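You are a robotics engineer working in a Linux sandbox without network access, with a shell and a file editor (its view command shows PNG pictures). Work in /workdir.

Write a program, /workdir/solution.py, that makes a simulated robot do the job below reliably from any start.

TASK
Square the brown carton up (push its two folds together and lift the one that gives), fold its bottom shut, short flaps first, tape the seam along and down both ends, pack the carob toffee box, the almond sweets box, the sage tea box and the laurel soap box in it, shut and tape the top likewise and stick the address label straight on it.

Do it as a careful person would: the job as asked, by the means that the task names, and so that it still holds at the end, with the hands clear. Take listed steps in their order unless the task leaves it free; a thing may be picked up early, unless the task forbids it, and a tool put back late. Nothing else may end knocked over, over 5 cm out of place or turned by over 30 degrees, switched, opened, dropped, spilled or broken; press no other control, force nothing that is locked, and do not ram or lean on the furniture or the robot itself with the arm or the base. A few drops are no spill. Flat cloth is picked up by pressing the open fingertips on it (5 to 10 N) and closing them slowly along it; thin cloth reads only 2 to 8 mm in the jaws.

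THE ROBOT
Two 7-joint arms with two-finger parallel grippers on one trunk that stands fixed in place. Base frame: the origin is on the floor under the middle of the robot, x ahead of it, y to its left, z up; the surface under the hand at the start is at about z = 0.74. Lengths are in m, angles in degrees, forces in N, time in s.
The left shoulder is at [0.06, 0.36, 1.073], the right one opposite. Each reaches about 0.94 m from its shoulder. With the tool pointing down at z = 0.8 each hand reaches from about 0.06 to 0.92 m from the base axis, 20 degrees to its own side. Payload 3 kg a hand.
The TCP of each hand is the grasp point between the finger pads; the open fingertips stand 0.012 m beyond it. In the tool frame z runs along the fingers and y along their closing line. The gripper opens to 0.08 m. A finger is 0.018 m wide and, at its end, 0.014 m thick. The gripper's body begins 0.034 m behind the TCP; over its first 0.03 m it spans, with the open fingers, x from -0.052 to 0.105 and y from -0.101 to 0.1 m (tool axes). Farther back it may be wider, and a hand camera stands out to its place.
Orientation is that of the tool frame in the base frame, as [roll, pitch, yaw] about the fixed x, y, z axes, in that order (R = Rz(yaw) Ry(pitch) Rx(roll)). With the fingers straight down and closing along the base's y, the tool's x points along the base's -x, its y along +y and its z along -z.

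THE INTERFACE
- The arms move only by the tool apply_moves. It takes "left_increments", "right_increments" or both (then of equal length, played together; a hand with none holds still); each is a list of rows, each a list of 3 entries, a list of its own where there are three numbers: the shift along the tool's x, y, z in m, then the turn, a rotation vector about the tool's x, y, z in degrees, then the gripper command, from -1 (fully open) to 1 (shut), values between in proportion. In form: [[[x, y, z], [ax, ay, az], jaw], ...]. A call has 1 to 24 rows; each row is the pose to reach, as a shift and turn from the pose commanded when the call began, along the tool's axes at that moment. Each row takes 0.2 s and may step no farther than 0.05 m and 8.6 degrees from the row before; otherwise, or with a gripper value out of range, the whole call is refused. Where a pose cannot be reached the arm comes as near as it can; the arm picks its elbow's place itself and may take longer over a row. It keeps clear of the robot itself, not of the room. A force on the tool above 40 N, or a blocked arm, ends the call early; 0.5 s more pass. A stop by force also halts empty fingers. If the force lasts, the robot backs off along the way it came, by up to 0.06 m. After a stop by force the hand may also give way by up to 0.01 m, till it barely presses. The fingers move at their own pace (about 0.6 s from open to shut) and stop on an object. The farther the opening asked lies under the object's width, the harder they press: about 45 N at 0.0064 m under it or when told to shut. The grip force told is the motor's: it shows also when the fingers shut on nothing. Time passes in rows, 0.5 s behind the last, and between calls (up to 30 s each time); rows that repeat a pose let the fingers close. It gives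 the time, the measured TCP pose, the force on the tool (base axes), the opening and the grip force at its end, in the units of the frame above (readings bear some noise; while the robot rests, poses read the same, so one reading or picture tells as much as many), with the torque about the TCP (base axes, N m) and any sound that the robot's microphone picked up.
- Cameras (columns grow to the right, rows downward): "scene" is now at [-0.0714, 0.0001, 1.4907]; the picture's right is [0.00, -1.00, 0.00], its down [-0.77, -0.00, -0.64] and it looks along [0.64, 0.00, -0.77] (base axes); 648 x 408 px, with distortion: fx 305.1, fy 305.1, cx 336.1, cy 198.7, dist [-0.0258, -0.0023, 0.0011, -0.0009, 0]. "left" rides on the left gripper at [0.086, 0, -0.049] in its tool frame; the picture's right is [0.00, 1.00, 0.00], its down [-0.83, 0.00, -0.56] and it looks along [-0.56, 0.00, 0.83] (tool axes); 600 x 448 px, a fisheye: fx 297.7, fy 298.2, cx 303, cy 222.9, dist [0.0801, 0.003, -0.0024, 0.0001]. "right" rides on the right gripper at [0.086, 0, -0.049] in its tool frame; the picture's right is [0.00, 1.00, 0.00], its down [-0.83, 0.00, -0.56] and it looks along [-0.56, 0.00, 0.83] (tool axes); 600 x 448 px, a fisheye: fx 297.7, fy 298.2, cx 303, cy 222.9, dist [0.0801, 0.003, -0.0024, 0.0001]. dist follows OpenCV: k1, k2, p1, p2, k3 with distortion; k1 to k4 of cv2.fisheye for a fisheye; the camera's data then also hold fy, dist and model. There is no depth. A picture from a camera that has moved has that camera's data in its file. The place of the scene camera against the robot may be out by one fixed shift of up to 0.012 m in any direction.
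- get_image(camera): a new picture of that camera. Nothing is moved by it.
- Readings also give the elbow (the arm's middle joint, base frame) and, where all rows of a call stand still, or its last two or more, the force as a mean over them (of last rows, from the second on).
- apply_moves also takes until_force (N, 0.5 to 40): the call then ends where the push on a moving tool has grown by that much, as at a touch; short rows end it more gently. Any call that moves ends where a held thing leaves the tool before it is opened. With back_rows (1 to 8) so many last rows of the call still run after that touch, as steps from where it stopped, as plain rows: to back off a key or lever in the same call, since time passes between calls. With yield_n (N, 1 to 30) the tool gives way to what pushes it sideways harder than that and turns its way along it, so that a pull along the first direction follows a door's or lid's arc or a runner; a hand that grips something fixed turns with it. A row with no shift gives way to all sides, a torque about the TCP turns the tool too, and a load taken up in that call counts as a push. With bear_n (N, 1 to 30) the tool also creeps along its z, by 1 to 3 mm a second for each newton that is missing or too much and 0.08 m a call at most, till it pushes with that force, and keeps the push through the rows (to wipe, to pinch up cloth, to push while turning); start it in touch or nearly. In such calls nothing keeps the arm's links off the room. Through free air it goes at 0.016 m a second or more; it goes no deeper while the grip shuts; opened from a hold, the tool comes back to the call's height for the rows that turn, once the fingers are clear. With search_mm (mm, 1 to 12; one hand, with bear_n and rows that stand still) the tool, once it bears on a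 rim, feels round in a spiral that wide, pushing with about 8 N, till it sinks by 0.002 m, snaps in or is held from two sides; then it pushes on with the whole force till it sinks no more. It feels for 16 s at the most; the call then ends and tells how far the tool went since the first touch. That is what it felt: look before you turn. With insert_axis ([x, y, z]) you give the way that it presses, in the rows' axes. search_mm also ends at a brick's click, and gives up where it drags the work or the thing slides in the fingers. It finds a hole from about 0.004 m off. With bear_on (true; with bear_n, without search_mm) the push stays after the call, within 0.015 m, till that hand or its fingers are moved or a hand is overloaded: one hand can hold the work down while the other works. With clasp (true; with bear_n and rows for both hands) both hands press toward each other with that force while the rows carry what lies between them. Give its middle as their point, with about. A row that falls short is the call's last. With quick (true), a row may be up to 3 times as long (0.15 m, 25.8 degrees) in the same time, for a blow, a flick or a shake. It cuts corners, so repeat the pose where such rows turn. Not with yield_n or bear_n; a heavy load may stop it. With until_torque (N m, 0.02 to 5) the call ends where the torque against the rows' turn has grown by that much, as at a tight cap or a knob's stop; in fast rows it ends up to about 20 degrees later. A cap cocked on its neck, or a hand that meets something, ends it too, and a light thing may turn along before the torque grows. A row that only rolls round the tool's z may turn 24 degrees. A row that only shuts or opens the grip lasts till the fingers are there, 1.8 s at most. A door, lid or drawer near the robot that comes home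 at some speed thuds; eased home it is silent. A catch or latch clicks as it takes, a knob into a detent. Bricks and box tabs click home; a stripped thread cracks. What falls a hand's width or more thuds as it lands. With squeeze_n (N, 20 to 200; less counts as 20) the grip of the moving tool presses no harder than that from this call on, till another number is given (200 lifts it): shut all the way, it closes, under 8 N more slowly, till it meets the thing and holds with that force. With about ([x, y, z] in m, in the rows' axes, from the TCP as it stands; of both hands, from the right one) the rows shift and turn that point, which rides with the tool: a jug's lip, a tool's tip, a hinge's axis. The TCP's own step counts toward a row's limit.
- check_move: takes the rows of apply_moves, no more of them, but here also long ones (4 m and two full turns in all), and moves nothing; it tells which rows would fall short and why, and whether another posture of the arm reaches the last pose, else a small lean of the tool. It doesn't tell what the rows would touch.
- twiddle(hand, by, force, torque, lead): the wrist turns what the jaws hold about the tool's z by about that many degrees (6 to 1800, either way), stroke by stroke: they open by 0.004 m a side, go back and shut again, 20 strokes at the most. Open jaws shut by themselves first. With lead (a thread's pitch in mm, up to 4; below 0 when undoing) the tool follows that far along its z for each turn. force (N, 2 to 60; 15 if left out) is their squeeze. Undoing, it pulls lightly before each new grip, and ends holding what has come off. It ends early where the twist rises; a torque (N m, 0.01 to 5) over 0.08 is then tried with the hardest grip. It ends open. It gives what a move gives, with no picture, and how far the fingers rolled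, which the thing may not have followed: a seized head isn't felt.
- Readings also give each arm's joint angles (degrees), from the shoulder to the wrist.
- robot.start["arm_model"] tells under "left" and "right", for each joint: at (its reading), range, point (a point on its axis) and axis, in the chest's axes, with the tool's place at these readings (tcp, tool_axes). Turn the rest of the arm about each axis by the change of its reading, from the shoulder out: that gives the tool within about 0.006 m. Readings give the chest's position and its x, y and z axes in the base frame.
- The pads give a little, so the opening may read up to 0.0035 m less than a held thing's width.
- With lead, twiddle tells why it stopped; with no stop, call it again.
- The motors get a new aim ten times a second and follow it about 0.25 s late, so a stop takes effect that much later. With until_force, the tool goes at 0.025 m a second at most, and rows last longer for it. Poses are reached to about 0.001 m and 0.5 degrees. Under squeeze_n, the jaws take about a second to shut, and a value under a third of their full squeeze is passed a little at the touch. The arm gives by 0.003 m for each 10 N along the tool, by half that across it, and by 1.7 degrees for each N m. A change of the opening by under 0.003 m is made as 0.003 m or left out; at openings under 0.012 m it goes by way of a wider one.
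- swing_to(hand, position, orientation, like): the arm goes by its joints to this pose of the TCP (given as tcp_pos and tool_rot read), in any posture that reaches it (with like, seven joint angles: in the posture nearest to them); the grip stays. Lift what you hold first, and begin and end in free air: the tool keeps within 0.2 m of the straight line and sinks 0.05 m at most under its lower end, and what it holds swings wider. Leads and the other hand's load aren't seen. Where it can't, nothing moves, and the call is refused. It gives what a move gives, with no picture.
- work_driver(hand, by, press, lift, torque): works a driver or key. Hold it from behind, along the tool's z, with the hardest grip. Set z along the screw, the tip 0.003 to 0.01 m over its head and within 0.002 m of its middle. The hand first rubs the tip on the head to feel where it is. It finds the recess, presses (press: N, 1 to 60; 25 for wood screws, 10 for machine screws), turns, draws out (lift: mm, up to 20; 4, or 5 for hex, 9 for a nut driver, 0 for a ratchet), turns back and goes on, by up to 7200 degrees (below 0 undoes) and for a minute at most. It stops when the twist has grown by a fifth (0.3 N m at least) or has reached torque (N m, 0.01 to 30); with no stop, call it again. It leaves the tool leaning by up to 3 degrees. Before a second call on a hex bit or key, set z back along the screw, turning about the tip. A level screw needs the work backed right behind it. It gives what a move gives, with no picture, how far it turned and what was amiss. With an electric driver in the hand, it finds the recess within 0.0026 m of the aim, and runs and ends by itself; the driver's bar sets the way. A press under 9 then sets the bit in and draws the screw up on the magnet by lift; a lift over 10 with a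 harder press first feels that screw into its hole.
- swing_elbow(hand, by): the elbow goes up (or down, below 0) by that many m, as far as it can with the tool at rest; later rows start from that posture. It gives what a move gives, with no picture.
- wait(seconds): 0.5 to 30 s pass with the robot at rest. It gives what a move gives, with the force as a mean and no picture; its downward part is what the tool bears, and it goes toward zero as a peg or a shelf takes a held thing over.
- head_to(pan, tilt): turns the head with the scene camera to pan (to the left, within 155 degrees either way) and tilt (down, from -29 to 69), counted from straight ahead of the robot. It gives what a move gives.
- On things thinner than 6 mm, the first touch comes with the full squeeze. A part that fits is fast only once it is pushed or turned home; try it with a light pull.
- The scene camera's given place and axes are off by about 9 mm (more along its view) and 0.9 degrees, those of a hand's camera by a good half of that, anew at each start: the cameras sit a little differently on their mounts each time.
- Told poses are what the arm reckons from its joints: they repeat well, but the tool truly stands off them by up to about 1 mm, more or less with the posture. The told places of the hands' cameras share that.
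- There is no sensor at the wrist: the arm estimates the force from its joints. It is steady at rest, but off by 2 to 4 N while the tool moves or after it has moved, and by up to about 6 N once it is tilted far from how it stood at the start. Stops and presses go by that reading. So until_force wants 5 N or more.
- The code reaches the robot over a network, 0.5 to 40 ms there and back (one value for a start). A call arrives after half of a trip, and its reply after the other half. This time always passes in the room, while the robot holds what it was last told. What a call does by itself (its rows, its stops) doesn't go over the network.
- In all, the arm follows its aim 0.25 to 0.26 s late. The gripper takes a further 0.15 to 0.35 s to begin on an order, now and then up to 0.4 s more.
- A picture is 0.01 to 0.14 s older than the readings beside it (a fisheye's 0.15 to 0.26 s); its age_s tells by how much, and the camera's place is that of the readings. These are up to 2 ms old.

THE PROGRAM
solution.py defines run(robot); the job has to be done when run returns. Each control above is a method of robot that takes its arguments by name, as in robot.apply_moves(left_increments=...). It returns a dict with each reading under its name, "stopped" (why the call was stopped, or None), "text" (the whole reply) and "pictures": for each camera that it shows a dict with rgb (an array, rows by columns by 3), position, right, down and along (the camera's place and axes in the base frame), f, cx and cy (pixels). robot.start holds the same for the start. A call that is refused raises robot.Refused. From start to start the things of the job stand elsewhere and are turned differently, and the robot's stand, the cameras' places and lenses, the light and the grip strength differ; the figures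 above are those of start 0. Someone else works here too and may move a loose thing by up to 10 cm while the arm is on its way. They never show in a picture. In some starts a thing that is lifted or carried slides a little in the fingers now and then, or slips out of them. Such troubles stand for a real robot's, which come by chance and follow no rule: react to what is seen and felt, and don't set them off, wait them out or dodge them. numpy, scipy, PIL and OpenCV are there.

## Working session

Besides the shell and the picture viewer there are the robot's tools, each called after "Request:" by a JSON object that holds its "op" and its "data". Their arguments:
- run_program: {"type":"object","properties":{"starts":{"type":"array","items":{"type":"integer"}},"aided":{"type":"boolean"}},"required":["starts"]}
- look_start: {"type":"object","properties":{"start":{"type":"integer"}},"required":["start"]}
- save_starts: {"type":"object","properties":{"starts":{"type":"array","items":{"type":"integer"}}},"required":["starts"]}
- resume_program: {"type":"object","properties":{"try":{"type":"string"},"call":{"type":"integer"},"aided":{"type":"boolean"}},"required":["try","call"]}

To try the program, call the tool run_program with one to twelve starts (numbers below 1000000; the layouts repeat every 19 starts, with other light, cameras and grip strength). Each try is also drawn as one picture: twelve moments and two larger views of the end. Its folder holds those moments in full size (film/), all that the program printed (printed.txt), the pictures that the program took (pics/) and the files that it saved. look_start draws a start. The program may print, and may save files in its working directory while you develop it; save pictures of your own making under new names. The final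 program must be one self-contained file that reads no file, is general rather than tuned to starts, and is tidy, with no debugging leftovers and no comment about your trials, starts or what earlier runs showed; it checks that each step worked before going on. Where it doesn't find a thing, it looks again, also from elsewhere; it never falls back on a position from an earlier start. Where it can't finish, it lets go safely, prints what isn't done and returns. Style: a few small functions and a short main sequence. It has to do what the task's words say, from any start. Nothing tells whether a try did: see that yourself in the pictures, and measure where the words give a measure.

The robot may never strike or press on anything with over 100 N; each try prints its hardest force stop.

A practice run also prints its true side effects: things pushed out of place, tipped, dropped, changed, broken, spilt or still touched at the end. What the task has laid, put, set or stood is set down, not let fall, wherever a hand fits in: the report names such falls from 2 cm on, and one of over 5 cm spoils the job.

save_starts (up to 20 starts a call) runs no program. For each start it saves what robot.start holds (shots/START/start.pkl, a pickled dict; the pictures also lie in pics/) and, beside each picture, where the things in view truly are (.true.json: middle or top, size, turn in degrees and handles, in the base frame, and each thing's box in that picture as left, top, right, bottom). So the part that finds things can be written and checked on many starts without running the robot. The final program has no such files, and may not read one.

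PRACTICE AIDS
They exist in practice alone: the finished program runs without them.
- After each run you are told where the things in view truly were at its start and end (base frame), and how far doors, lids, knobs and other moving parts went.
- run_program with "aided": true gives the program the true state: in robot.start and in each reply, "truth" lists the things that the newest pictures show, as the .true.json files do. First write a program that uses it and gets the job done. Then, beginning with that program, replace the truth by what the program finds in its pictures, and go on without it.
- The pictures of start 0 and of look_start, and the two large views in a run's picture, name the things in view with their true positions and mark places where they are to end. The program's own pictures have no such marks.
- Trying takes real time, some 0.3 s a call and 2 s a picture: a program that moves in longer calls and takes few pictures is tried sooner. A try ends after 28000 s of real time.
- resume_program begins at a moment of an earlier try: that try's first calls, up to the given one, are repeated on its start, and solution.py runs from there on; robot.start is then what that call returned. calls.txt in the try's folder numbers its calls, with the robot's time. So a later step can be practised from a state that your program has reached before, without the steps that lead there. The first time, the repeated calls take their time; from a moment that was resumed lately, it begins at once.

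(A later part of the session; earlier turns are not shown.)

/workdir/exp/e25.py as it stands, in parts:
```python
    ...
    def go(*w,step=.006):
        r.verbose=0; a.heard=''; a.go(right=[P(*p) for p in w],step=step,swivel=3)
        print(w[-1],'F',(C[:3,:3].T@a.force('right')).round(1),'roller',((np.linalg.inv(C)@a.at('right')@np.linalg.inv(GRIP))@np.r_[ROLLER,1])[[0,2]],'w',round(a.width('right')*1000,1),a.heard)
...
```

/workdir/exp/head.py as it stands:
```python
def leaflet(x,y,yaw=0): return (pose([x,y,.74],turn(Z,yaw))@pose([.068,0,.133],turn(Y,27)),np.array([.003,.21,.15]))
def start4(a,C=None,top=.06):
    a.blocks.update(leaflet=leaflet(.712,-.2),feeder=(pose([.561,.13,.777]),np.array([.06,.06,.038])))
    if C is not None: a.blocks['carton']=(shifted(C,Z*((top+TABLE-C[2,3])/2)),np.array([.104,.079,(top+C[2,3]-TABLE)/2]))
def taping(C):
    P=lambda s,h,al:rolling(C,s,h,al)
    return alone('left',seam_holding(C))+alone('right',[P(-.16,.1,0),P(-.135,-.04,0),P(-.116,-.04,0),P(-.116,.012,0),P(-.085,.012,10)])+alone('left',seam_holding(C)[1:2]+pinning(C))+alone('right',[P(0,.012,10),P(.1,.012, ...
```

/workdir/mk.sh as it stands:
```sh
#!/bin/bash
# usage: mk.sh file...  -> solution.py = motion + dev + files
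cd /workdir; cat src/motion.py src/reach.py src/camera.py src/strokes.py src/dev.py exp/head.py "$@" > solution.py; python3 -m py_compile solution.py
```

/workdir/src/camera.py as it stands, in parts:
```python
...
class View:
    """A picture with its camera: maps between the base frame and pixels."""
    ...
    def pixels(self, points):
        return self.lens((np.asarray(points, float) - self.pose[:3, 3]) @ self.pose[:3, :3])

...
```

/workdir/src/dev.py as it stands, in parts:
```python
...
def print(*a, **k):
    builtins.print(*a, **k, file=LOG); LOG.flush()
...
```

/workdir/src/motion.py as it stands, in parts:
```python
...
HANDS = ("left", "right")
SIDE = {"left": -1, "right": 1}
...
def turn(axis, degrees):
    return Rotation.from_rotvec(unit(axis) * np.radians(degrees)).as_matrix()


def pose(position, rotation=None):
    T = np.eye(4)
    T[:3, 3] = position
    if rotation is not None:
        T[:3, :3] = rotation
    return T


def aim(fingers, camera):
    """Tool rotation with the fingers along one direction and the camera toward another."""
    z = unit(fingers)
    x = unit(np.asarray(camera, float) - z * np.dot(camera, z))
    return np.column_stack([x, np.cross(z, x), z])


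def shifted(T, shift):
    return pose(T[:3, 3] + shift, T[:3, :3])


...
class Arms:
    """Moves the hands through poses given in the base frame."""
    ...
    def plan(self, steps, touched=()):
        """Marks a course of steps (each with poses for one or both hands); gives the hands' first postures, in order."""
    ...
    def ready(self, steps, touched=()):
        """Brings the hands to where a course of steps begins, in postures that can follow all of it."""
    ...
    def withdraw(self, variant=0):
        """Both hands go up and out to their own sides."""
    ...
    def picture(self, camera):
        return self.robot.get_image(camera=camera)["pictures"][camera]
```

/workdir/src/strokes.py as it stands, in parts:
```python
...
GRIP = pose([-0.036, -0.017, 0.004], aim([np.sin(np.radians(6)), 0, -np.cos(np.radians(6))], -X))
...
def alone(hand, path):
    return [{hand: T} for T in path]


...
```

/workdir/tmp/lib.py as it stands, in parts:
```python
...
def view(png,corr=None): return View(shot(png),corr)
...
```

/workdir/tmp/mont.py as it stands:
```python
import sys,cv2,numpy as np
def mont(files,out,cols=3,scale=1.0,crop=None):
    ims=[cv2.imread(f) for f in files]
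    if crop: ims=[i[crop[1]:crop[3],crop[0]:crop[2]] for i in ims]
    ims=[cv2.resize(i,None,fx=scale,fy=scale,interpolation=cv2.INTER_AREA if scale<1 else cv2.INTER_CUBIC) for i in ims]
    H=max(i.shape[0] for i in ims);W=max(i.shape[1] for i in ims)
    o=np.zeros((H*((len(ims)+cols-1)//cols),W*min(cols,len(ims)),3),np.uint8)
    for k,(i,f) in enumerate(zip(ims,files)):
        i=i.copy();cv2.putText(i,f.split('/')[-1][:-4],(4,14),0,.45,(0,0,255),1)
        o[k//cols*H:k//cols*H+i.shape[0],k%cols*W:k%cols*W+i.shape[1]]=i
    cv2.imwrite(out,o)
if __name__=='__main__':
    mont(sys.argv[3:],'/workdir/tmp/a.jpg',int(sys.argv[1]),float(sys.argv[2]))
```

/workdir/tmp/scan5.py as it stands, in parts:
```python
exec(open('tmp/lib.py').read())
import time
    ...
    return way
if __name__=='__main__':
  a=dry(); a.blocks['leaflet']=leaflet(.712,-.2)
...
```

```bash
cd /workdir
cat > exp/collect.py <<'E'
def main(r):
    a=Arms(r); r.verbose=0; out=[]
    def pic(tag,cam):
        p=a.picture(cam); out.append((tag,cam,p,dict(r.fresh)))
    t0=time.time()
    a.go(**{h:pose([.48,-SIDE[h]*.46,1.16],a.aimed[h][:3,:3]) for h in HANDS},step=.045)
    r.head_to(pan=-5,tilt=52); pic('survey','scene')
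    c=np.array(r.truth['brown carton']['centre']); c=c+turn(Z,r.truth['brown carton']['yaw'])@X*.075; c[0]=np.clip(c[0],.42,.5)
    steps=[]
    for phi,z in ((0,1.06),(-45,1.14),(45,1.06)):
        d=turn(Z,phi)@Y
        steps.append({h:pose(np.r_[c[:2],z]-SIDE[h]*.19*d,aim(-Z,-SIDE[h]*d)) for h in HANDS})
    a.ready(steps)
    for st in steps:
        a.go(**st,step=.045)
        for h in HANDS: pic('flat',h)
    r.head_to(pan=-5,tilt=52); pic('flat','scene')
    a.withdraw()
    for n in ('carob toffee box','almond sweets box','sage tea box','laurel soap box'):
        t=r.truth[n]; p=np.array(t['centre'])+.13*Z
        opts=[alone(h,[pose(p,aim(-Z,turn(Z,t['yaw']+f)@X))]*2) for h in ('left',) for f in (0,180)]
        m=[a.plan(o)[0] for o in opts]; print(n,np.round(m,2))
        if max(m)>0: a.ready(opts[np.argmax(m)]); pic(n,'left')
    t=r.truth['label feeder']; F=pose(t['centre'],turn(Z,t['yaw']+90))
    T=F@pose([-.14,0,.17],aim(X-Z,Y))
    opts=[alone('left',[F@pose([-.14,0,.17],aim(X-Z,s*Y))]*2) for s in (1,-1)]
    m=[a.plan(o)[0] for o in opts]; print('label',np.round(m,2))
    if max(m)>0: a.ready(opts[np.argmax(m)]); pic('label','left')
    g=r.truth.get('red tape gun')
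    if g:
        T=pose(g['centre'],turn(Z,g['yaw']))@GRIP
        a.ready(alone('right',[shifted(T,Z*.2)]*2)); pic('gun','right')
        a.go(right=shifted(T,Z*.1)); pic('gun','right')
    pickle.dump((out,r.truth),open('views.pkl','wb')); print('t',a.reading['t'],'real',time.time()-t0)
E
./mk.sh exp/collect.py
```

```text
(no output)
```

Request:
{"op": "run_program", "data": {"starts": [0,1,3,9,14,16], "aided": true}}

```text
start 0: the program ran to its end; ended at 13 s after 8 calls; force stops 0; side effects: none; picture: runs/053_start0/film.png
truly, at the start (base frame, m): brown carton middle [0.557, -0.233, 0.742], turned -113.0 degrees; carob toffee box middle [0.452, -0.058, 0.756], turned -88.0 degrees; brown carton inside top [0.52, -0.218, 0.818], turned -113.0 degrees; almond sweets box middle [0.396, 0.173, 0.758], turned 113.0 degrees; sage tea box middle [0.393, 0.041, 0.76], turned 93.0 degrees; laurel soap box middle [0.5, 0.209, 0.755], turned 101.0 degrees; address label middle [0.648, 0.0, 0.815], turned -116.0 degrees; brown carton back top flap middle [0.576, -0.404, 0.751], turned to 0.0 degrees (shut 90.0, open 0.0); brown carton back wall middle [0.499, -0.371, 0.751], turned to 178.0 degrees (shut 90.0, open 0.0); brown carton front top flap middle [0.634, -0.266, 0.742], turned to 0.0 degrees (shut 90.0, open 0.0); brown carton left top flap middle [0.64, -0.241, 0.748], turned to 0.0 degrees (shut 90.0, open 0.0); brown carton back bottom flap middle [0.421, -0.339, 0.751], turned to 0.0 degrees (shut 90.0, open 0.0); label feeder middle [0.671, -0.011, 0.777], turned -116.0 degrees; brown carton left wall middle [0.567, -0.21, 0.748], turned to 2.0 degrees (shut 90.0, open 0.0); brown carton front bottom flap middle [0.48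, -0.2, 0.742], turned to 0.0 degrees (shut 90.0, open 0.0); brown carton left bottom flap middle [0.493, -0.179, 0.748], turned to 0.0 degrees (shut 90.0, open 0.0)
truly, at the end (base frame, m): brown carton middle [0.557, -0.233, 0.742], turned -113.0 degrees; carob toffee box middle [0.452, -0.058, 0.756], turned -88.0 degrees; brown carton inside top [0.52, -0.218, 0.818], turned -113.0 degrees; almond sweets box middle [0.396, 0.173, 0.758], turned 113.0 degrees; sage tea box middle [0.393, 0.041, 0.76], turned 93.0 degrees; laurel soap box middle [0.5, 0.209, 0.755], turned 101.0 degrees; address label middle [0.648, 0.0, 0.815], turned -116.0 degrees
truly, parts that move: brown carton back top flap turns from 90 (shut) to 0 (open) degrees: 0 at the start, 0 to 0 on the way, 0 at the end; brown carton back wall turns from 90 (shut) to 0 (open) degrees: 178 at the start, 178 to 178 on the way, 178 at the end; brown carton front top flap turns from 90 (shut) to 0 (open) degrees: 0 at the start, 0 to 0 on the way, 0 at the end; brown carton left top flap turns from 90 (shut) to 0 (open) degrees: 0 at the start, 0 to 0 on the way, 0 at the end; brown carton back bottom flap turns from 90 (shut) to 0 (open) degrees: 0 at the start, 0 to 0 on the way, 0 at the end; brown carton left wall turns from 90 (shut) to 0 (open) degrees: 2 at the start, 2 to 2 on the way, 2 at the end; brown carton front bottom flap turns from 90 (shut) to 0 (open) degrees: 0 at the start, 0 to 0 on the way, 0 at the end; brown carton left bottom flap turns from 90 (shut) to 0 (open) degrees: 0 at the start, 0 to 0 on the way, 0 at the end
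Traceback (most recent call last):
  File "solution.py", line 570, in run
    main(spy)
    ~~~~^^^^^
  File "solution.py", line 603, in main
    a.ready(steps)
    ~~~~~~~^^^^^^^
  File "solution.py", line 186, in ready
    raise Failed("the arms find no way to their next place")
<run_path>.Failed: the arms find no way to their next place

start 1: the program ran to its end; ended at 12 s after 8 calls; force stops 0; side effects: none; picture: runs/053_start1/film.png
truly, at the start (base frame, m): brown carton middle [0.614, -0.239, 0.742], turned -81.0 degrees; carob toffee box middle [0.423, -0.016, 0.756], turned -120.0 degrees; brown carton inside top [0.575, -0.245, 0.818], turned -81.0 degrees; almond sweets box middle [0.442, 0.165, 0.758], turned -138.0 degrees; sage tea box middle [0.55, -0.044, 0.76], turned -77.0 degrees; laurel soap box middle [0.436, -0.267, 0.755], turned -50.0 degrees; address label middle [0.669, -0.047, 0.815], turned -91.0 degrees; brown carton back bottom flap middle [0.555, -0.4, 0.751], turned to 0.0 degrees (shut 90.0, open 0.0); brown carton back wall middle [0.638, -0.387, 0.751], turned to 178.0 degrees (shut 90.0, open 0.0); label feeder middle [0.695, -0.048, 0.777], turned -91.0 degrees; brown carton front bottom flap middle [0.531, -0.252, 0.742], turned to 0.0 degrees (shut 90.0, open 0.0); red tape gun middle [0.573, -0.595, 0.769], turned -10.0 degrees; brown carton left bottom flap middle [0.531, -0.227, 0.748], turned to 0.0 degrees (shut 90.0, open 0.0); brown carton back top flap middle [0.721, -0.373, 0.751], turned to 0.0 degrees (shut 90.0, open 0.0); brown carton left wall middle [0.61, -0.214, 0.748], turned to 2.0 degrees (shut 90.0, open 0.0); brown carton front top flap middle [0.697, -0.225, 0.742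], turned to 0.0 degrees (shut 90.0, open 0.0)
truly, at the end (base frame, m): brown carton middle [0.614, -0.239, 0.742], turned -81.0 degrees; carob toffee box middle [0.423, -0.016, 0.756], turned -120.0 degrees; brown carton inside top [0.575, -0.245, 0.818], turned -81.0 degrees; almond sweets box middle [0.442, 0.165, 0.758], turned -138.0 degrees; sage tea box middle [0.55, -0.044, 0.76], turned -77.0 degrees; laurel soap box middle [0.436, -0.267, 0.755], turned -50.0 degrees; address label middle [0.669, -0.047, 0.815], turned -91.0 degrees
truly, parts that move: brown carton back bottom flap turns from 90 (shut) to 0 (open) degrees: 0 at the start, 0 to 0 on the way, 0 at the end; brown carton back wall turns from 90 (shut) to 0 (open) degrees: 178 at the start, 178 to 178 on the way, 178 at the end; brown carton front bottom flap turns from 90 (shut) to 0 (open) degrees: 0 at the start, 0 to 0 on the way, 0 at the end; brown carton left bottom flap turns from 90 (shut) to 0 (open) degrees: 0 at the start, 0 to 0 on the way, 0 at the end; brown carton back top flap turns from 90 (shut) to 0 (open) degrees: 0 at the start, 0 to 0 on the way, 0 at the end; brown carton left wall turns from 90 (shut) to 0 (open) degrees: 2 at the start, 2 to 2 on the way, 2 at the end; brown carton front top flap turns from 90 (shut) to 0 (open) degrees: 0 at the start, 0 to 0 on the way, 0 at the end
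Traceback (most recent call last):
  File "solution.py", line 570, in run
    main(spy)
    ~~~~^^^^^
  File "solution.py", line 603, in main
    a.ready(steps)
    ~~~~~~~^^^^^^^
  File "solution.py", line 186, in ready
    raise Failed("the arms find no way to their next place")
<run_path>.Failed: the arms find no way to their next place

start 3: the program ran to its end; ended at 52 s after 34 calls; force stops 0; side effects: none; picture: runs/053_start3/film.png
truly, at the start (base frame, m): brown carton middle [0.405, -0.175, 0.742], turned -90.0 degrees; carob toffee box middle [0.282, -0.033, 0.756], turned -5.0 degrees; brown carton inside top [0.365, -0.175, 0.818], turned -90.0 degrees; almond sweets box middle [0.29, 0.152, 0.758], turned -76.0 degrees; sage tea box middle [0.442, 0.012, 0.76], turned -52.0 degrees; laurel soap box middle [0.468, 0.212, 0.755], turned -92.0 degrees; address label middle [0.535, 0.08, 0.815], turned -90.0 degrees; brown carton back wall middle [0.405, -0.325, 0.751], turned to 178.0 degrees (shut 90.0, open 0.0); brown carton back top flap middle [0.489, -0.325, 0.751], turned to 0.0 degrees (shut 90.0, open 0.0); brown carton back bottom flap middle [0.321, -0.325, 0.751], turned to 0.0 degrees (shut 90.0, open 0.0); label feeder middle [0.561, 0.08, 0.777], turned -90.0 degrees; brown carton front top flap middle [0.489, -0.175, 0.742], turned to 0.0 degrees (shut 90.0, open 0.0); brown carton left wall middle [0.405, -0.15, 0.748], turned to 2.0 degrees (shut 90.0, open 0.0); brown carton left top flap middle [0.485, -0.15, 0.748], turned to 0.0 degrees (shut 90.0, open 0.0); brown carton front bottom flap middle [0.321, -0.175, 0.742], turned to 0.0 degrees (shut 90.0, open 0.0); brown carton left bottom flap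 middle [0.325, -0.15, 0.748], turned to 0.0 degrees (shut 90.0, open 0.0)
truly, at the end (base frame, m): brown carton middle [0.405, -0.175, 0.742], turned -90.0 degrees; carob toffee box middle [0.282, -0.033, 0.756], turned -5.0 degrees; brown carton inside top [0.365, -0.175, 0.818], turned -90.0 degrees; almond sweets box middle [0.29, 0.152, 0.758], turned -76.0 degrees; sage tea box middle [0.442, 0.012, 0.76], turned -52.0 degrees; laurel soap box middle [0.468, 0.212, 0.755], turned -92.0 degrees; address label middle [0.535, 0.08, 0.815], turned -90.0 degrees; red tape gun middle [0.444, -0.556, 0.769], turned 10.0 degrees; label feeder middle [0.561, 0.08, 0.777], turned -90.0 degrees; brown carton right wall middle [0.405, -0.35, 0.744], turned to 2.0 degrees (shut 90.0, open 0.0); brown carton right top flap middle [0.485, -0.35, 0.744], turned to -0.0 degrees (shut 90.0, open 0.0); brown carton right bottom flap middle [0.325, -0.35, 0.744], turned to -0.0 degrees (shut 90.0, open 0.0); brown carton back wall middle [0.405, -0.325, 0.751], turned to 178.0 degrees (shut 90.0, open 0.0); brown carton back top flap middle [0.489, -0.325, 0.751], turned to 0.0 degrees (shut 90.0, open 0.0); brown carton back bottom flap middle [0.321, -0.325, 0.751], turned to 0.0 degrees (shut 90.0, open 0.0); brown carton left wall middle [0.405, -0.15, 0.748], turned to 2.0 degrees (shut 90.0, open 0.0)
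truly, parts that move: brown carton back wall turns from 90 (shut) to 0 (open) degrees: 178 at the start, 178 to 178 on the way, 178 at the end; brown carton back top flap turns from 90 (shut) to 0 (open) degrees: 0 at the start, 0 to 0 on the way, 0 at the end; brown carton back bottom flap turns from 90 (shut) to 0 (open) degrees: 0 at the start, 0 to 0 on the way, 0 at the end; brown carton front top flap turns from 90 (shut) to 0 (open) degrees: 0 at the start, 0 to 0 on the way, 0 at the end; brown carton left wall turns from 90 (shut) to 0 (open) degrees: 2 at the start, 2 to 2 on the way, 2 at the end; brown carton left top flap turns from 90 (shut) to 0 (open) degrees: 0 at the start, 0 to 0 on the way, 0 at the end; brown carton front bottom flap turns from 90 (shut) to 0 (open) degrees: 0 at the start, 0 to 0 on the way, 0 at the end; brown carton left bottom flap turns from 90 (shut) to 0 (open) degrees: 0 at the start, 0 to 0 on the way, 0 at the end

start 9: the program ran to its end; ended at 61 s after 38 calls; force stops 0; side effects: none; picture: runs/053_start9/film.png
truly, at the start (base frame, m): brown carton middle [0.385, -0.112, 0.742], turned -72.0 degrees; carob toffee box middle [0.375, 0.104, 0.756], turned 130.0 degrees; brown carton inside top [0.348, -0.124, 0.818], turned -72.0 degrees; almond sweets box middle [0.346, 0.261, 0.758], turned -72.0 degrees; sage tea box middle [0.552, 0.095, 0.76], turned 80.0 degrees; laurel soap box middle [0.452, 0.247, 0.755], turned 108.0 degrees; address label middle [0.586, 0.231, 0.815], turned -101.0 degrees; leaflet middle [0.817, -0.207, 0.873], turned -88.0 degrees; label feeder middle [0.612, 0.226, 0.777], turned -101.0 degrees; brown carton back top flap middle [0.512, -0.227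, 0.751], turned to 0.0 degrees (shut 90.0, open 0.0); red tape gun middle [0.498, -0.414, 0.769], turned 27.0 degrees; brown carton back wall middle [0.433, -0.254, 0.751], turned to 178.0 degrees (shut 90.0, open 0.0); brown carton front top flap middle [0.465, -0.085, 0.742], turned to 0.0 degrees (shut 90.0, open 0.0); brown carton left top flap middle [0.453, -0.063, 0.748], turned to 0.0 degrees (shut 90.0, open 0.0); brown carton left wall middle [0.377, -0.088, 0.748], turned to 2.0 degrees (shut 90.0, open 0.0); brown carton back bottom flap middle [0.353, -0.28, 0.751], turned to 0.0 degrees (shut 90.0, open 0.0)
truly, at the end (base frame, m): brown carton middle [0.385, -0.112, 0.742], turned -72.0 degrees; carob toffee box middle [0.375, 0.104, 0.756], turned 130.0 degrees; brown carton inside top [0.348, -0.124, 0.818], turned -72.0 degrees; almond sweets box middle [0.346, 0.261, 0.758], turned -72.0 degrees; sage tea box middle [0.552, 0.095, 0.76], turned 80.0 degrees; laurel soap box middle [0.452, 0.247, 0.755], turned 108.0 degrees; address label middle [0.586, 0.231, 0.815], turned -101.0 degrees; red tape gun middle [0.498, -0.414, 0.769], turned 27.0 degrees; brown carton right wall middle [0.44, -0.278, 0.744], turned to 2.0 degrees (shut 90.0, open 0.0); brown carton right bottom flap middle [0.365, -0.303, 0.744], turned to -0.0 degrees (shut 90.0, open 0.0); label feeder middle [0.612, 0.226, 0.777], turned -101.0 degrees; brown carton back wall middle [0.433, -0.254, 0.751], turned to 178.0 degrees (shut 90.0, open 0.0); brown carton back bottom flap middle [0.353, -0.28, 0.751], turned to 0.0 degrees (shut 90.0, open 0.0); brown carton back top flap middle [0.512, -0.227, 0.751], turned to 0.0 degrees (shut 90.0, open 0.0); brown carton left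 top flap middle [0.453, -0.063, 0.748], turned to 0.0 degrees (shut 90.0, open 0.0); brown carton front bottom flap middle [0.306, -0.138, 0.742], turned to 0.0 degrees (shut 90.0, open 0.0)
truly, parts that move: brown carton back top flap turns from 90 (shut) to 0 (open) degrees: 0 at the start, 0 to 0 on the way, 0 at the end; brown carton back wall turns from 90 (shut) to 0 (open) degrees: 178 at the start, 178 to 178 on the way, 178 at the end; brown carton front top flap turns from 90 (shut) to 0 (open) degrees: 0 at the start, 0 to 0 on the way, 0 at the end; brown carton left top flap turns from 90 (shut) to 0 (open) degrees: 0 at the start, 0 to 0 on the way, 0 at the end; brown carton left wall turns from 90 (shut) to 0 (open) degrees: 2 at the start, 2 to 2 on the way, 2 at the end; brown carton back bottom flap turns from 90 (shut) to 0 (open) degrees: 0 at the start, 0 to 0 on the way, 0 at the end; brown carton left bottom flap turns from 90 (shut) to 0 (open) degrees: 0 at the start, 0 to 0 on the way, 0 at the end; brown carton front bottom flap turns from 90 (shut) to 0 (open) degrees: 0 at the start, 0 to 0 on the way, 0 at the end

start 14: the program ran to its end; ended at 53 s after 34 calls; force stops 0; side effects: none; picture: runs/053_start14/film.png
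truly, at the start (base frame, m): brown carton middle [0.35, -0.18, 0.742], turned -91.0 degrees; carob toffee box middle [0.302, -0.003, 0.756], turned 175.0 degrees; brown carton inside top [0.31, -0.179, 0.818], turned -91.0 degrees; almond sweets box middle [0.3, 0.11, 0.758], turned 141.0 degrees; sage tea box middle [0.419, -0.008, 0.76], turned -133.0 degrees; laurel soap box middle [0.436, 0.149, 0.755], turned -95.0 degrees; address label middle [0.547, 0.091, 0.815], turned -108.0 degrees; leaflet middle [0.674, -0.242, 0.873], turned -102.0 degrees; label feeder middle [0.571, 0.083, 0.777], turned -108.0 degrees; brown carton back top flap middle [0.433, -0.33, 0.751], turned to 0.0 degrees (shut 90.0, open 0.0); brown carton front top flap middle [0.434, -0.18, 0.742], turned to 0.0 degrees (shut 90.0, open 0.0); brown carton back wall middle [0.349, -0.329, 0.751], turned to 178.0 degrees (shut 90.0, open 0.0); brown carton left top flap middle [0.43, -0.155, 0.748], turned to 0.0 degrees (shut 90.0, open 0.0); brown carton left wall middle [0.35, -0.154, 0.748], turned to 2.0 degrees (shut 90.0, open 0.0); red tape gun middle [0.473, -0.645, 0.769], turned 10.0 degrees; brown carton back bottom flap middle [0.265, -0.329, 0.751], turned to 0.0 degrees (shut 90.0, open 0.0)
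truly, at the end (base frame, m): carob toffee box middle [0.302, -0.003, 0.756], turned 175.0 degrees; brown carton inside top [0.31, -0.179, 0.818], turned -91.0 degrees; almond sweets box middle [0.3, 0.11, 0.758], turned 141.0 degrees; sage tea box middle [0.419, -0.008, 0.76], turned -133.0 degrees; laurel soap box middle [0.436, 0.149, 0.755], turned -95.0 degrees; address label middle [0.547, 0.091, 0.815], turned -108.0 degrees; red tape gun middle [0.473, -0.645, 0.769], turned 10.0 degrees; label feeder middle [0.571, 0.083, 0.777], turned -108.0 degrees; brown carton right top flap middle [0.428, -0.355, 0.744], turned to -0.0 degrees (shut 90.0, open 0.0); brown carton left top flap middle [0.43, -0.155, 0.748], turned to 0.0 degrees (shut 90.0, open 0.0); brown carton right wall middle [0.348, -0.355, 0.744], turned to 2.0 degrees (shut 90.0, open 0.0); brown carton left wall middle [0.35, -0.154, 0.748], turned to 2.0 degrees (shut 90.0, open 0.0); brown carton back top flap middle [0.433, -0.33, 0.751], turned to 0.0 degrees (shut 90.0, open 0.0); brown carton front top flap middle [0.434, -0.18, 0.742], turned to 0.0 degrees (shut 90.0, open 0.0); brown carton back wall middle [0.349, -0.329, 0.751], turned to 178.0 degrees (shut 90.0, open 0.0); brown carton left bottom flap middle [0.27, -0.154, 0.748], turned to 0.0 degrees (shut 90.0, open 0.0)
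truly, parts that move: brown carton back top flap turns from 90 (shut) to 0 (open) degrees: 0 at the start, 0 to 0 on the way, 0 at the end; brown carton front top flap turns from 90 (shut) to 0 (open) degrees: 0 at the start, 0 to 0 on the way, 0 at the end; brown carton back wall turns from 90 (shut) to 0 (open) degrees: 178 at the start, 178 to 178 on the way, 178 at the end; brown carton left top flap turns from 90 (shut) to 0 (open) degrees: 0 at the start, 0 to 0 on the way, 0 at the end; brown carton left wall turns from 90 (shut) to 0 (open) degrees: 2 at the start, 2 to 2 on the way, 2 at the end; brown carton back bottom flap turns from 90 (shut) to 0 (open) degrees: 0 at the start, 0 to 0 on the way, 0 at the end; brown carton front bottom flap turns from 90 (shut) to 0 (open) degrees: 0 at the start, 0 to 0 on the way, 0 at the end; brown carton left bottom flap turns from 90 (shut) to 0 (open) degrees: 0 at the start, 0 to 0 on the way, 0 at the end

start 16: the program ran to its end; ended at 48 s after 34 calls; force stops 0; side effects: none; picture: runs/053_start16/film.png
truly, at the start (base frame, m): brown carton middle [0.419, -0.182, 0.742], turned 21.0 degrees; carob toffee box middle [0.34, 0.122, 0.756], turned -116.0 degrees; brown carton inside top [0.434, -0.219, 0.818], turned 21.0 degrees; almond sweets box middle [0.372, 0.275, 0.758], turned -60.0 degrees; sage tea box middle [0.535, 0.131, 0.76], turned -4.0 degrees; laurel soap box middle [0.437, 0.084, 0.755], turned 119.0 degrees; address label middle [0.493, 0.287, 0.815], turned -57.0 degrees; brown carton left bottom flap middle [0.425, -0.266, 0.748], turned to 0.0 degrees (shut 90.0, open 0.0); brown carton front bottom flap middle [0.449, -0.26, 0.742], turned to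 0.0 degrees (shut 90.0, open 0.0); brown carton left wall middle [0.396, -0.191, 0.748], turned to 2.0 degrees (shut 90.0, open 0.0); brown carton back bottom flap middle [0.589, -0.207, 0.751], turned to 0.0 degrees (shut 90.0, open 0.0); label feeder middle [0.515, 0.301, 0.777], turned -57.0 degrees; brown carton back wall middle [0.56, -0.129, 0.751], turned to 178.0 degrees (shut 90.0, open 0.0); brown carton left top flap middle [0.367, -0.116, 0.748], turned to 0.0 degrees (shut 90.0, open 0.0); brown carton front top flap middle [0.39, -0.104, 0.742], turned to 0.0 degrees (shut 90.0, open 0.0); red tape gun middle [0.6, -0.468, 0.769], turned -8.0 degrees
truly, at the end (base frame, m): brown carton middle [0.419, -0.182, 0.742], turned 21.0 degrees; carob toffee box middle [0.34, 0.122, 0.756], turned -116.0 degrees; brown carton inside top [0.434, -0.219, 0.818], turned 21.0 degrees; almond sweets box middle [0.372, 0.275, 0.758], turned -60.0 degrees; sage tea box middle [0.535, 0.131, 0.76], turned -4.0 degrees; laurel soap box middle [0.437, 0.084, 0.755], turned 119.0 degrees; address label middle [0.493, 0.287, 0.815], turned -57.0 degrees; red tape gun middle [0.6, -0.468, 0.769], turned -8.0 degrees; label feeder middle [0.515, 0.301, 0.777], turned -57.0 degrees; brown carton front bottom flap middle [0.449, -0.26, 0.742], turned to 0.0 degrees (shut 90.0, open 0.0); brown carton left bottom flap middle [0.425, -0.266, 0.748], turned to 0.0 degrees (shut 90.0, open 0.0); brown carton back bottom flap middle [0.589, -0.207, 0.751], turned to 0.0 degrees (shut 90.0, open 0.0); brown carton right bottom flap middle [0.612, -0.194, 0.744], turned to -0.0 degrees (shut 90.0, open 0.0); brown carton left wall middle [0.396, -0.191, 0.748], turned to 2.0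 degrees (shut 90.0, open 0.0); brown carton back top flap middle [0.53, -0.05, 0.751], turned to 0.0 degrees (shut 90.0, open 0.0); brown carton back wall middle [0.56, -0.129, 0.751], turned to 178.0 degrees (shut 90.0, open 0.0)
truly, parts that move: brown carton left bottom flap turns from 90 (shut) to 0 (open) degrees: 0 at the start, 0 to 0 on the way, 0 at the end; brown carton front bottom flap turns from 90 (shut) to 0 (open) degrees: 0 at the start, 0 to 0 on the way, 0 at the end; brown carton left wall turns from 90 (shut) to 0 (open) degrees: 2 at the start, 2 to 2 on the way, 2 at the end; brown carton back bottom flap turns from 90 (shut) to 0 (open) degrees: 0 at the start, 0 to 0 on the way, 0 at the end; brown carton back wall turns from 90 (shut) to 0 (open) degrees: 178 at the start, 178 to 178 on the way, 178 at the end; brown carton left top flap turns from 90 (shut) to 0 (open) degrees: 0 at the start, 0 to 0 on the way, 0 at the end; brown carton front top flap turns from 90 (shut) to 0 (open) degrees: 0 at the start, 0 to 0 on the way, 0 at the end; brown carton back top flap turns from 90 (shut) to 0 (open) degrees: 0 at the start, 0 to 0 on the way, 0 at the end
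```

```bash
cd /workdir; for d in runs/053*; do echo $d $(stat -c %y $d/solution.py | cut -c12-19); grep -v '^ \|^Trace' $d/log.txt | cut -c1-110 | grep -v '^ready \[[01]' | head -12; done; python3 tmp/mont.py 4 0.8 $(ls runs/053_start9/pics/*.png | grep -v /000_ | head -16)
```

```text
runs/053_start0 19:50:47
#1 1s wait L[0.664 0.166 1.045] F[0.0 -0.2 0.0] w80 R[0.582 -0.381 1.021] F[-0.2 0.0 -0.1] w80 bb0.0 bt0.0 bw1
ready [-13.28   1.     2.75] [('r', 0), ('l', array([ 64.,  17., -20.,  88.,   6.,  76., -46.]))]
ready [-13.28   1.     2.76] [('r', 0), ('l', array([ 64.,  17., -20.,  88.,   6.,  76., -46.]))]
ready [-13.28   1.     2.74] [('r', 0), ('l', array([ 64.,  17., -20.,  88.,   6.,  76., -46.]))]
ready [-13.28   1.     2.76] [('r', 0), ('l', array([ 64.,  17., -20.,  88.,   6.,  76., -46.]))]
<run_path>.Failed: the arms find no way to their next place

END 8
runs/053_start1 19:51:11
#1 1s wait L[0.483 0.046 1.004] F[-0.1 0.0 0.0] w80 R[0.500 -0.413 1.041] F[0.0 0.0 0.1] w80 bb0.0 bt0.0 bw178
ready [-16.09   1.     2.19] [('r', 0), ('l', array([  95.,   82., -118.,   80.,   86.,  119.,  -78.]))]
ready [-16.09   1.     2.19] [('r', 0), ('l', array([  95.,   82., -118.,   80.,   86.,  119.,  -78.]))]
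ready [-16.09   1.     2.16] [('r', 0), ('l', array([  95.,   82., -118.,   80.,   86.,  119.,  -78.]))]
ready [-16.09   1.     2.2 ] [('r', 0), ('l', array([  95.,   82., -118.,   80.,   86.,  119.,  -78.]))]
<run_path>.Failed: the arms find no way to their next place

END 8
runs/053_start14 19:50:48
#1 1s wait L[0.585 0.149 1.075] F[-0.3 -0.2 0.2] w80 R[0.573 -0.327 1.023] F[0.5 0.8 -0.1] w80 bb0.0 bt0.0 bw1
carob toffee box [1. 1.]
almond sweets box [0.49 0.49]
sage tea box [1.   0.56]
laurel soap box [0.84 1.  ]
label [0.8  0.39]
t 53.0 real 59.416295766830444
END 34
runs/053_start16 19:50:41
#1 1s wait L[0.627 0.282 1.085] F[0.0 0.0 0.0] w80 R[0.480 -0.277 1.043] F[0.0 0.0 0.0] w80 bb0.0 bw178.0 fb0.
carob toffee box [0.75 0.73]
almond sweets box [0.51 0.51]
sage tea box [0.5  0.46]
laurel soap box [0.93 1.  ]
label [0.5  0.51]
t 47.7 real 55.230891704559326
END 34
runs/053_start3 19:51:17
#1 1s wait L[0.613 0.157 1.030] F[0.1 -0.1 0.0] w80 R[0.439 -0.299 0.986] F[-0.3 0.1 -0.3] w80 bb0.0 bt0.0 bw1
carob toffee box [1. 1.]
almond sweets box [0.48 0.48]
sage tea box [0.42 0.48]
laurel soap box [0.57 1.  ]
label [0.99 1.  ]
t 52.5 real 57.69447731971741
END 34
runs/053_start9 19:50:47
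#1 1s wait L[0.553 0.240 1.052] F[0.2 -0.1 -0.2] w80 R[0.665 -0.216 1.031] F[0.0 0.2 0.0] w80 bb0.0 bt0.0 bw17
carob toffee box [1. 1.]
almond sweets box [0.3  0.43]
sage tea box [0.46 0.62]
laurel soap box [0.67 0.29]
label [0.78 0.23]
ready [ 1.    1.   12.42] [('r', 0), ('l', 0)]
t 61.5 real 66.96654009819031
END 38
```

View /workdir/tmp/a.jpg

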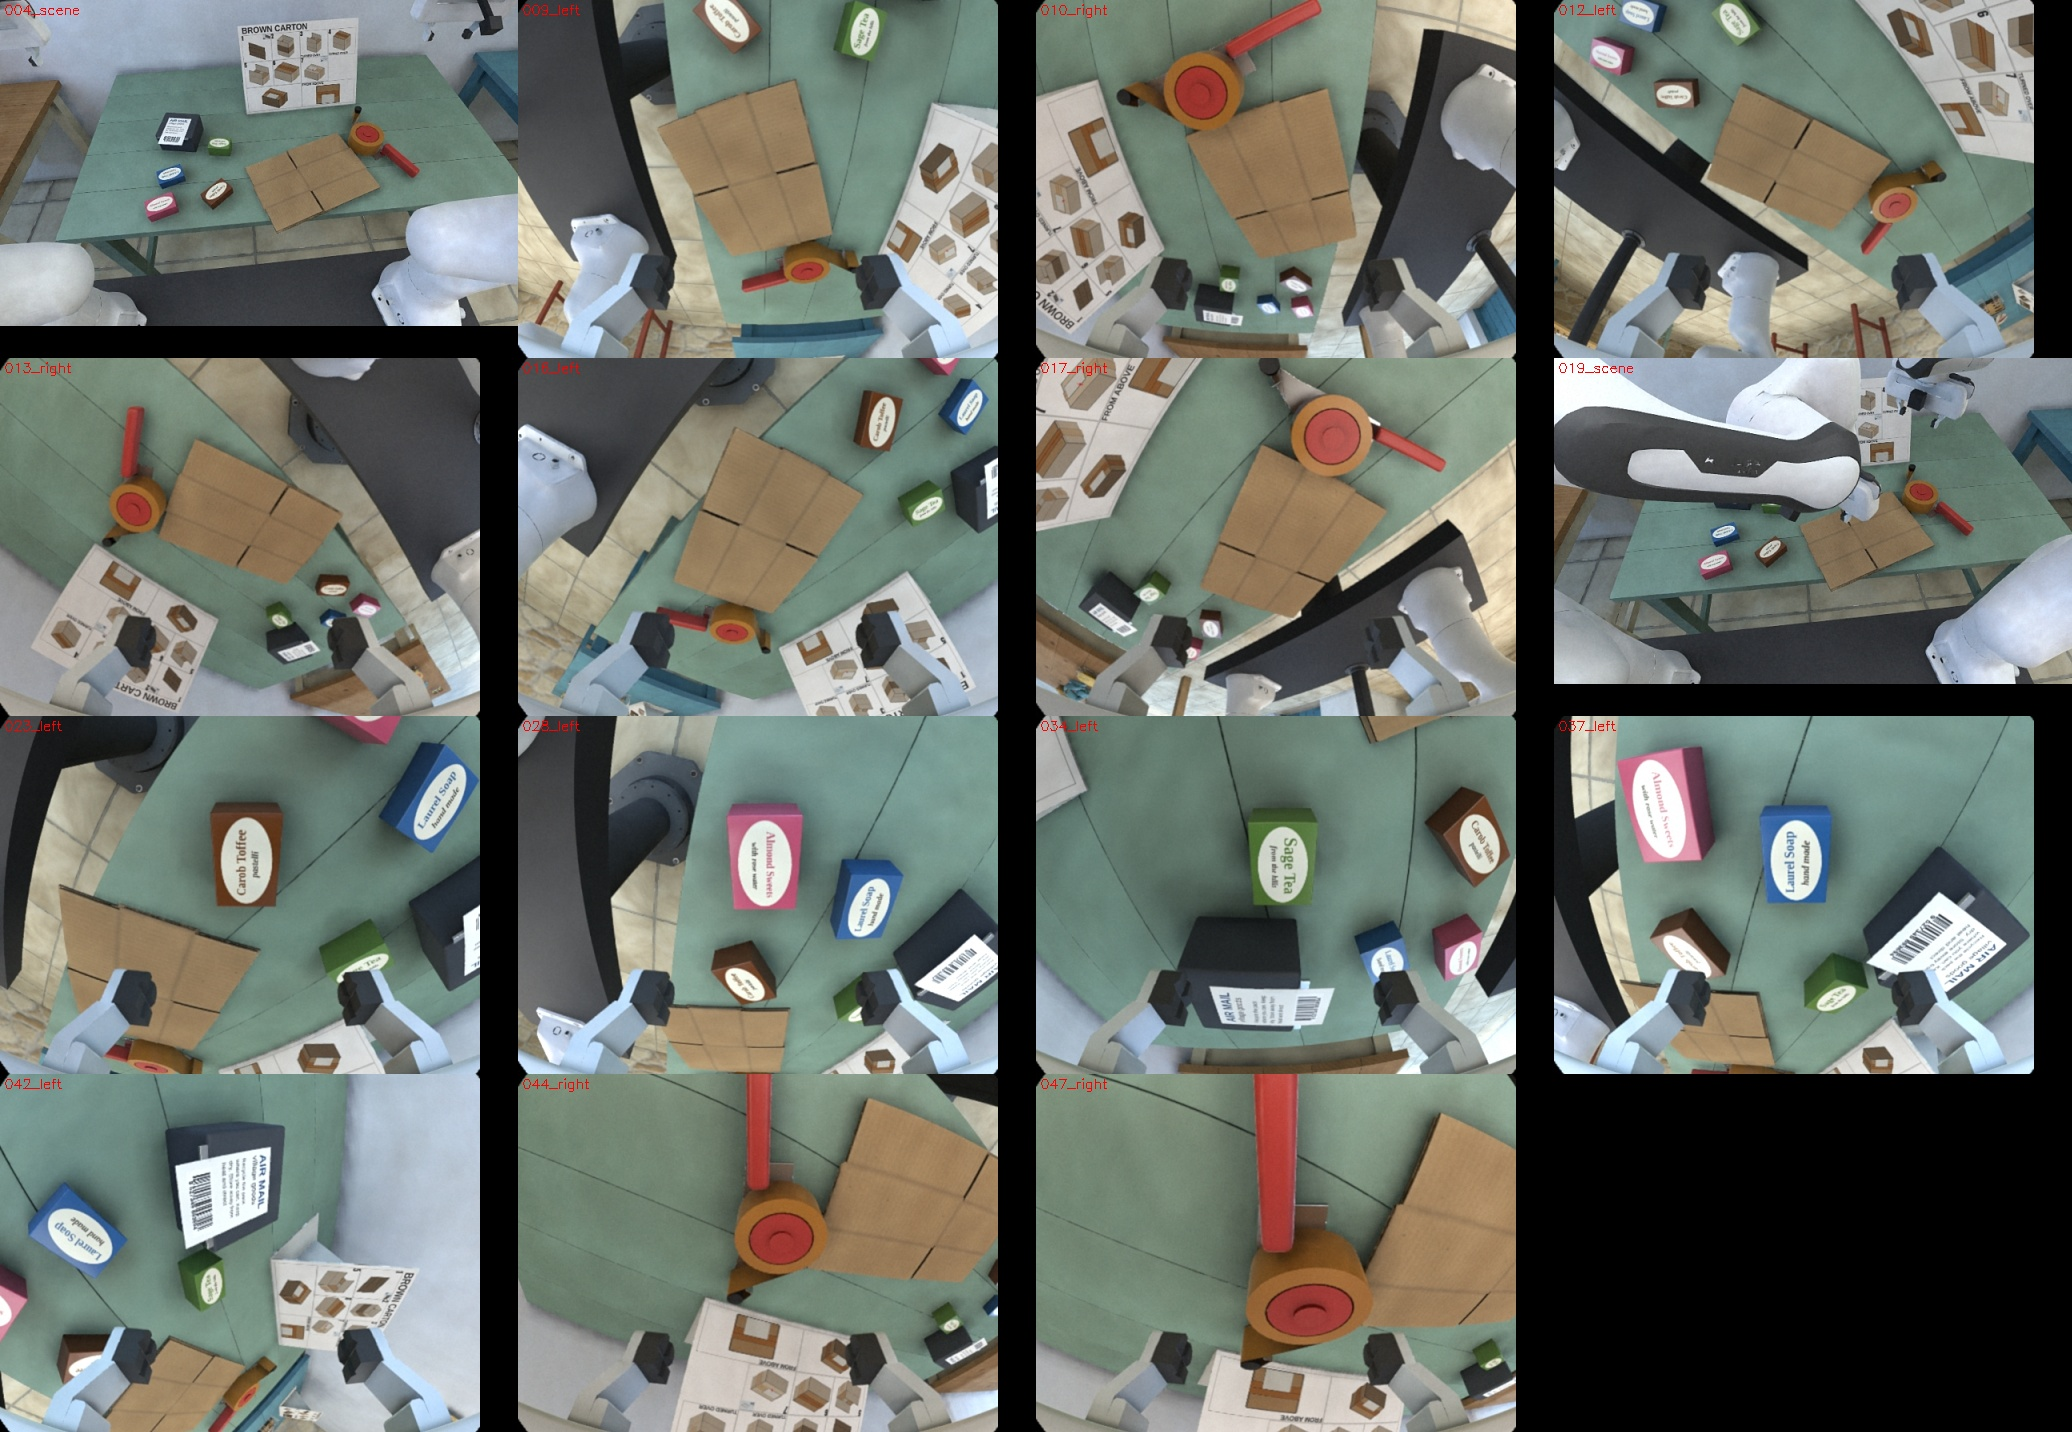

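```bash
cd /workdir && cat > tmp/col.py <<'E'
exec(open('tmp/lib.py').read())
import collections
def items():
    for n in range(19):
        T={}
        for c in ('scene','left','right'):
            t=json.load(open(f'shots/{n}/pics/000_{c}.true.json')); t=t if isinstance(t,list) else t.get('things',t); T.update({x['name'].replace('brown carton ',''):x for x in t})
        for c in ('scene','left','right'): yield f'{n}{c[0]}',view(f'shots/{n}/pics/000_{c}.png'),T
    for f in glob.glob('runs/053*/views.pkl'):
        out,T=pickle.load(open(f,'rb'))
        for k,(tag,c,p,fr) in enumerate(out): yield f[14:16]+c[0]+str(k),View(p),T
def chroma(rgb):
    l=np.log(rgb.astype(np.float32)+8); return np.stack([l[...,0]-l[...,1],l[...,2]-l[...,1],l.mean(-1)],-1)
if __name__=='__main__':
  S=collections.defaultdict(list)
  for tag,v,T in items():
    c=chroma(cv2.GaussianBlur(v.rgb,(0,0),.7))
    g=(c[...,0]<-.1)&(c[...,1]<.03)&(c[...,0]+c[...,1]>-.75)
    ref=np.median(c[g],0); S['table'].append((tag,ref)); S['share'].append((tag,np.array([g.mean()]*3)))
    def at(name,P):
        px=v.pixels(P); 
        if not((px>3).all() and (px<np.array(c.shape[1::-1])-4).all()): return
        S[name].append((tag,np.median(c[px[:,1].round().astype(int),px[:,0].round().astype(int)],0)-ref))
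    for n,t in T.items():
        if 'size' not in t or 'centre' not in t: continue
        R=turn(Z,t['yaw']); ctr=np.array(t['centre']); s=np.array(t['size'])/2
        if n.endswith('box'):
            at(n+' oval',ctr+np.array([[x,y,1] for x in(-.4,0,.4) for y in (-.4,0,.4)])*s@R.T)
            at(n,ctr+np.array([[x,y,1] for x in(-.85,.85) for y in (-.8,.8)]+[[.95,0,1],[-.95,0,1],[0,.9,1],[0,-.9,1]])*s@R.T)
        if n=='brown carton': at(n,ctr+np.array([[x,y,.008] for x in(-.05,.1,.2) for y in (-.08,0,.08)])@R.T)
        if n=='address label': at(n,ctr+np.array([[x,y,0] for x in(-.03,.03) for y in (-.04,0,.04)])@R.T)
        if n=='red tape gun':
            at('handle',ctr+np.array([[x,-.017,.01] for x in(-.1,-.08,-.06)])@R.T); at('hub',ctr+np.array([[.037+x,.009+y,.025] for x in(-.015,.015) for y in (-.015,.015)])@R.T)
            at('roll',ctr+np.array([[.037+.043*np.cos(a),.009+.043*np.sin(a),.025] for a in range(6)])@R.T)
  for n,l in S.items():
    A=np.array([x[1] for x in l]); print('%-24s'%n,len(A),*[np.percentile(A[:,k],[0,10,50,90,100]).round(2) for k in range(3)])
E
python3 tmp/col.py
```

```text
table                    117 [-0.27 -0.21 -0.15 -0.12 -0.1 ] [-0.17 -0.15 -0.13 -0.06  0.  ] [4.23 4.67 4.83 4.96 5.03]
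share                    117 [0.   0.15 0.31 0.48 0.63] [0.   0.15 0.31 0.48 0.63] [0.   0.15 0.31 0.48 0.63]
brown carton             71 [0.32 0.34 0.36 0.38 0.39] [-0.23 -0.22 -0.2  -0.19 -0.17] [-0.12 -0.09 -0.04  0.02  0.06]
carob toffee box oval    75 [0.06 0.17 0.2  0.23 0.35] [-0.06 -0.    0.02  0.06  0.18] [-0.76  0.11  0.49  0.62  0.79]
carob toffee box         73 [0.03 0.13 0.26 0.5  0.55] [-0.22 -0.17 -0.04  0.02  0.16] [-0.77 -0.51 -0.21  0.05  0.3 ]
almond sweets box oval   62 [0.02 0.16 0.2  0.26 0.39] [0.01 0.03 0.06 0.12 0.21] [-0.8   0.41  0.53  0.62  0.74]
almond sweets box        61 [-0.01  0.13  0.42  0.73  0.9 ] [0.01 0.04 0.14 0.27 0.33] [-0.77 -0.2  -0.01  0.23  0.36]
sage tea box oval        90 [-0.02  0.12  0.16  0.18  0.21] [-0.29 -0.04  0.    0.05  0.09] [-0.91  0.2   0.44  0.53  0.58]
sage tea box             85 [-0.1  -0.06 -0.02  0.04  0.19] [-0.47 -0.33 -0.13  0.    0.11] [-0.75 -0.35 -0.16 -0.01  0.12]
laurel soap box oval     78 [-0.13  0.1   0.15  0.18  0.2 ] [0.   0.03 0.07 0.11 0.38] [-0.9   0.1   0.49  0.6   0.74]
laurel soap box          73 [-0.32 -0.21 -0.05  0.02  0.22] [0.   0.07 0.22 0.4  0.5 ] [-0.88 -0.33 -0.12  0.01  0.33]
address label            83 [0.08 0.12 0.15 0.18 0.21] [0.05 0.07 0.11 0.14 0.18] [-0.83 -0.07  0.51  0.63  0.77]
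handle                   57 [0.06 0.38 1.07 1.14 1.34] [-0.18 -0.03  0.02  0.07  0.2 ] [-0.94 -0.72 -0.38 -0.    0.43]
hub                      58 [0.24 0.81 1.09 1.17 1.28] [-0.27 -0.16 -0.01  0.04  0.07] [-0.55 -0.47 -0.4  -0.15  0.17]
roll                     56 [0.14 0.45 0.55 0.62 0.73] [-0.69 -0.61 -0.44 -0.09  0.14] [-0.47 -0.41 -0.27  0.    0.38]
```

```bash
cd /workdir && cat > tmp/col2.py <<'E'
exec(open('tmp/col.py').read().split("if __name__")[0])
import matplotlib; matplotlib.use('Agg')
E
python3 -c "import matplotlib" 2>&1; cat > tmp/col2.py <<'E'
exec(open('tmp/col.py').read().split("if __name__")[0])
can=np.full((900,1800,3),255,np.uint8); refs=[]
for tag,v,T in items():
    rgb=cv2.GaussianBlur(v.rgb,(0,0),.7); c=chroma(rgb)
    gx,gy=np.meshgrid(np.arange(.25,.9,.004),np.arange(-.7,.4,.004)); px=v.pixels(np.stack([gx,gy,gx*0+.74],-1).reshape(-1,3)).round().astype(int)
    px=px[(px>=0).all(1)&(px<c.shape[1::-1]).all(1)]; s=c[px[:,1],px[:,0]]
    s2=s[(s[:,0]+s[:,1]<-.1)&(s[:,0]<0)&(s[:,1]<.1)]
    if len(s2)<100: print(tag,'few'); continue
    ref=np.median(s2,0); refs.append(ref); rel=c-ref
    flat=np.abs(cv2.morphologyEx(c,cv2.MORPH_GRADIENT,np.ones((3,3)))).max(-1)<.15
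    px=px[flat[px[:,1],px[:,0]]][::3]
    r=rel[px[:,1],px[:,0]]; col=rgb[px[:,1],px[:,0]][:,::-1]
    u=np.clip((r[:,0]+.8)*400,0,899).astype(int); w=np.clip(450-r[:,1]*400,0,899).astype(int); can[w,u]=col
    w=np.clip(300-r[:,2]*300,0,899).astype(int); can[w,u+900]=col
for k in np.arange(-.8,1.5,.2):
    for o in (0,900): cv2.putText(can,'%.1f'%k,(int((k+.8)*400)+o-10,890),0,.4,(0,0,0)); cv2.line(can,(int((k+.8)*400)+o,0),(int((k+.8)*400)+o,880),(220,220,220))
    cv2.putText(can,'%.1f'%(k-.2),(0,int(450-(k-.2)*400)),0,.4,(0,0,0)); cv2.putText(can,'%.1f'%(k-.6),(900,int(300-(k-.6)*300)),0,.4,(0,0,0))
cv2.imwrite('tmp/a.jpg',can); print(np.percentile(refs,[0,10,50,90,100],axis=0))
E
python3 tmp/col2.py
```

```text
Traceback (most recent call last):
  File "<string>", line 1, in <module>
    import matplotlib
ModuleNotFoundError: No module named 'matplotlib'
[[-0.2609 -0.1957  4.4856]
 [-0.2023 -0.1637  4.6696]
 [-0.1579 -0.1258  4.8257]
 [-0.1036 -0.074   4.9599]
 [-0.0568 -0.032   5.0369]]
```

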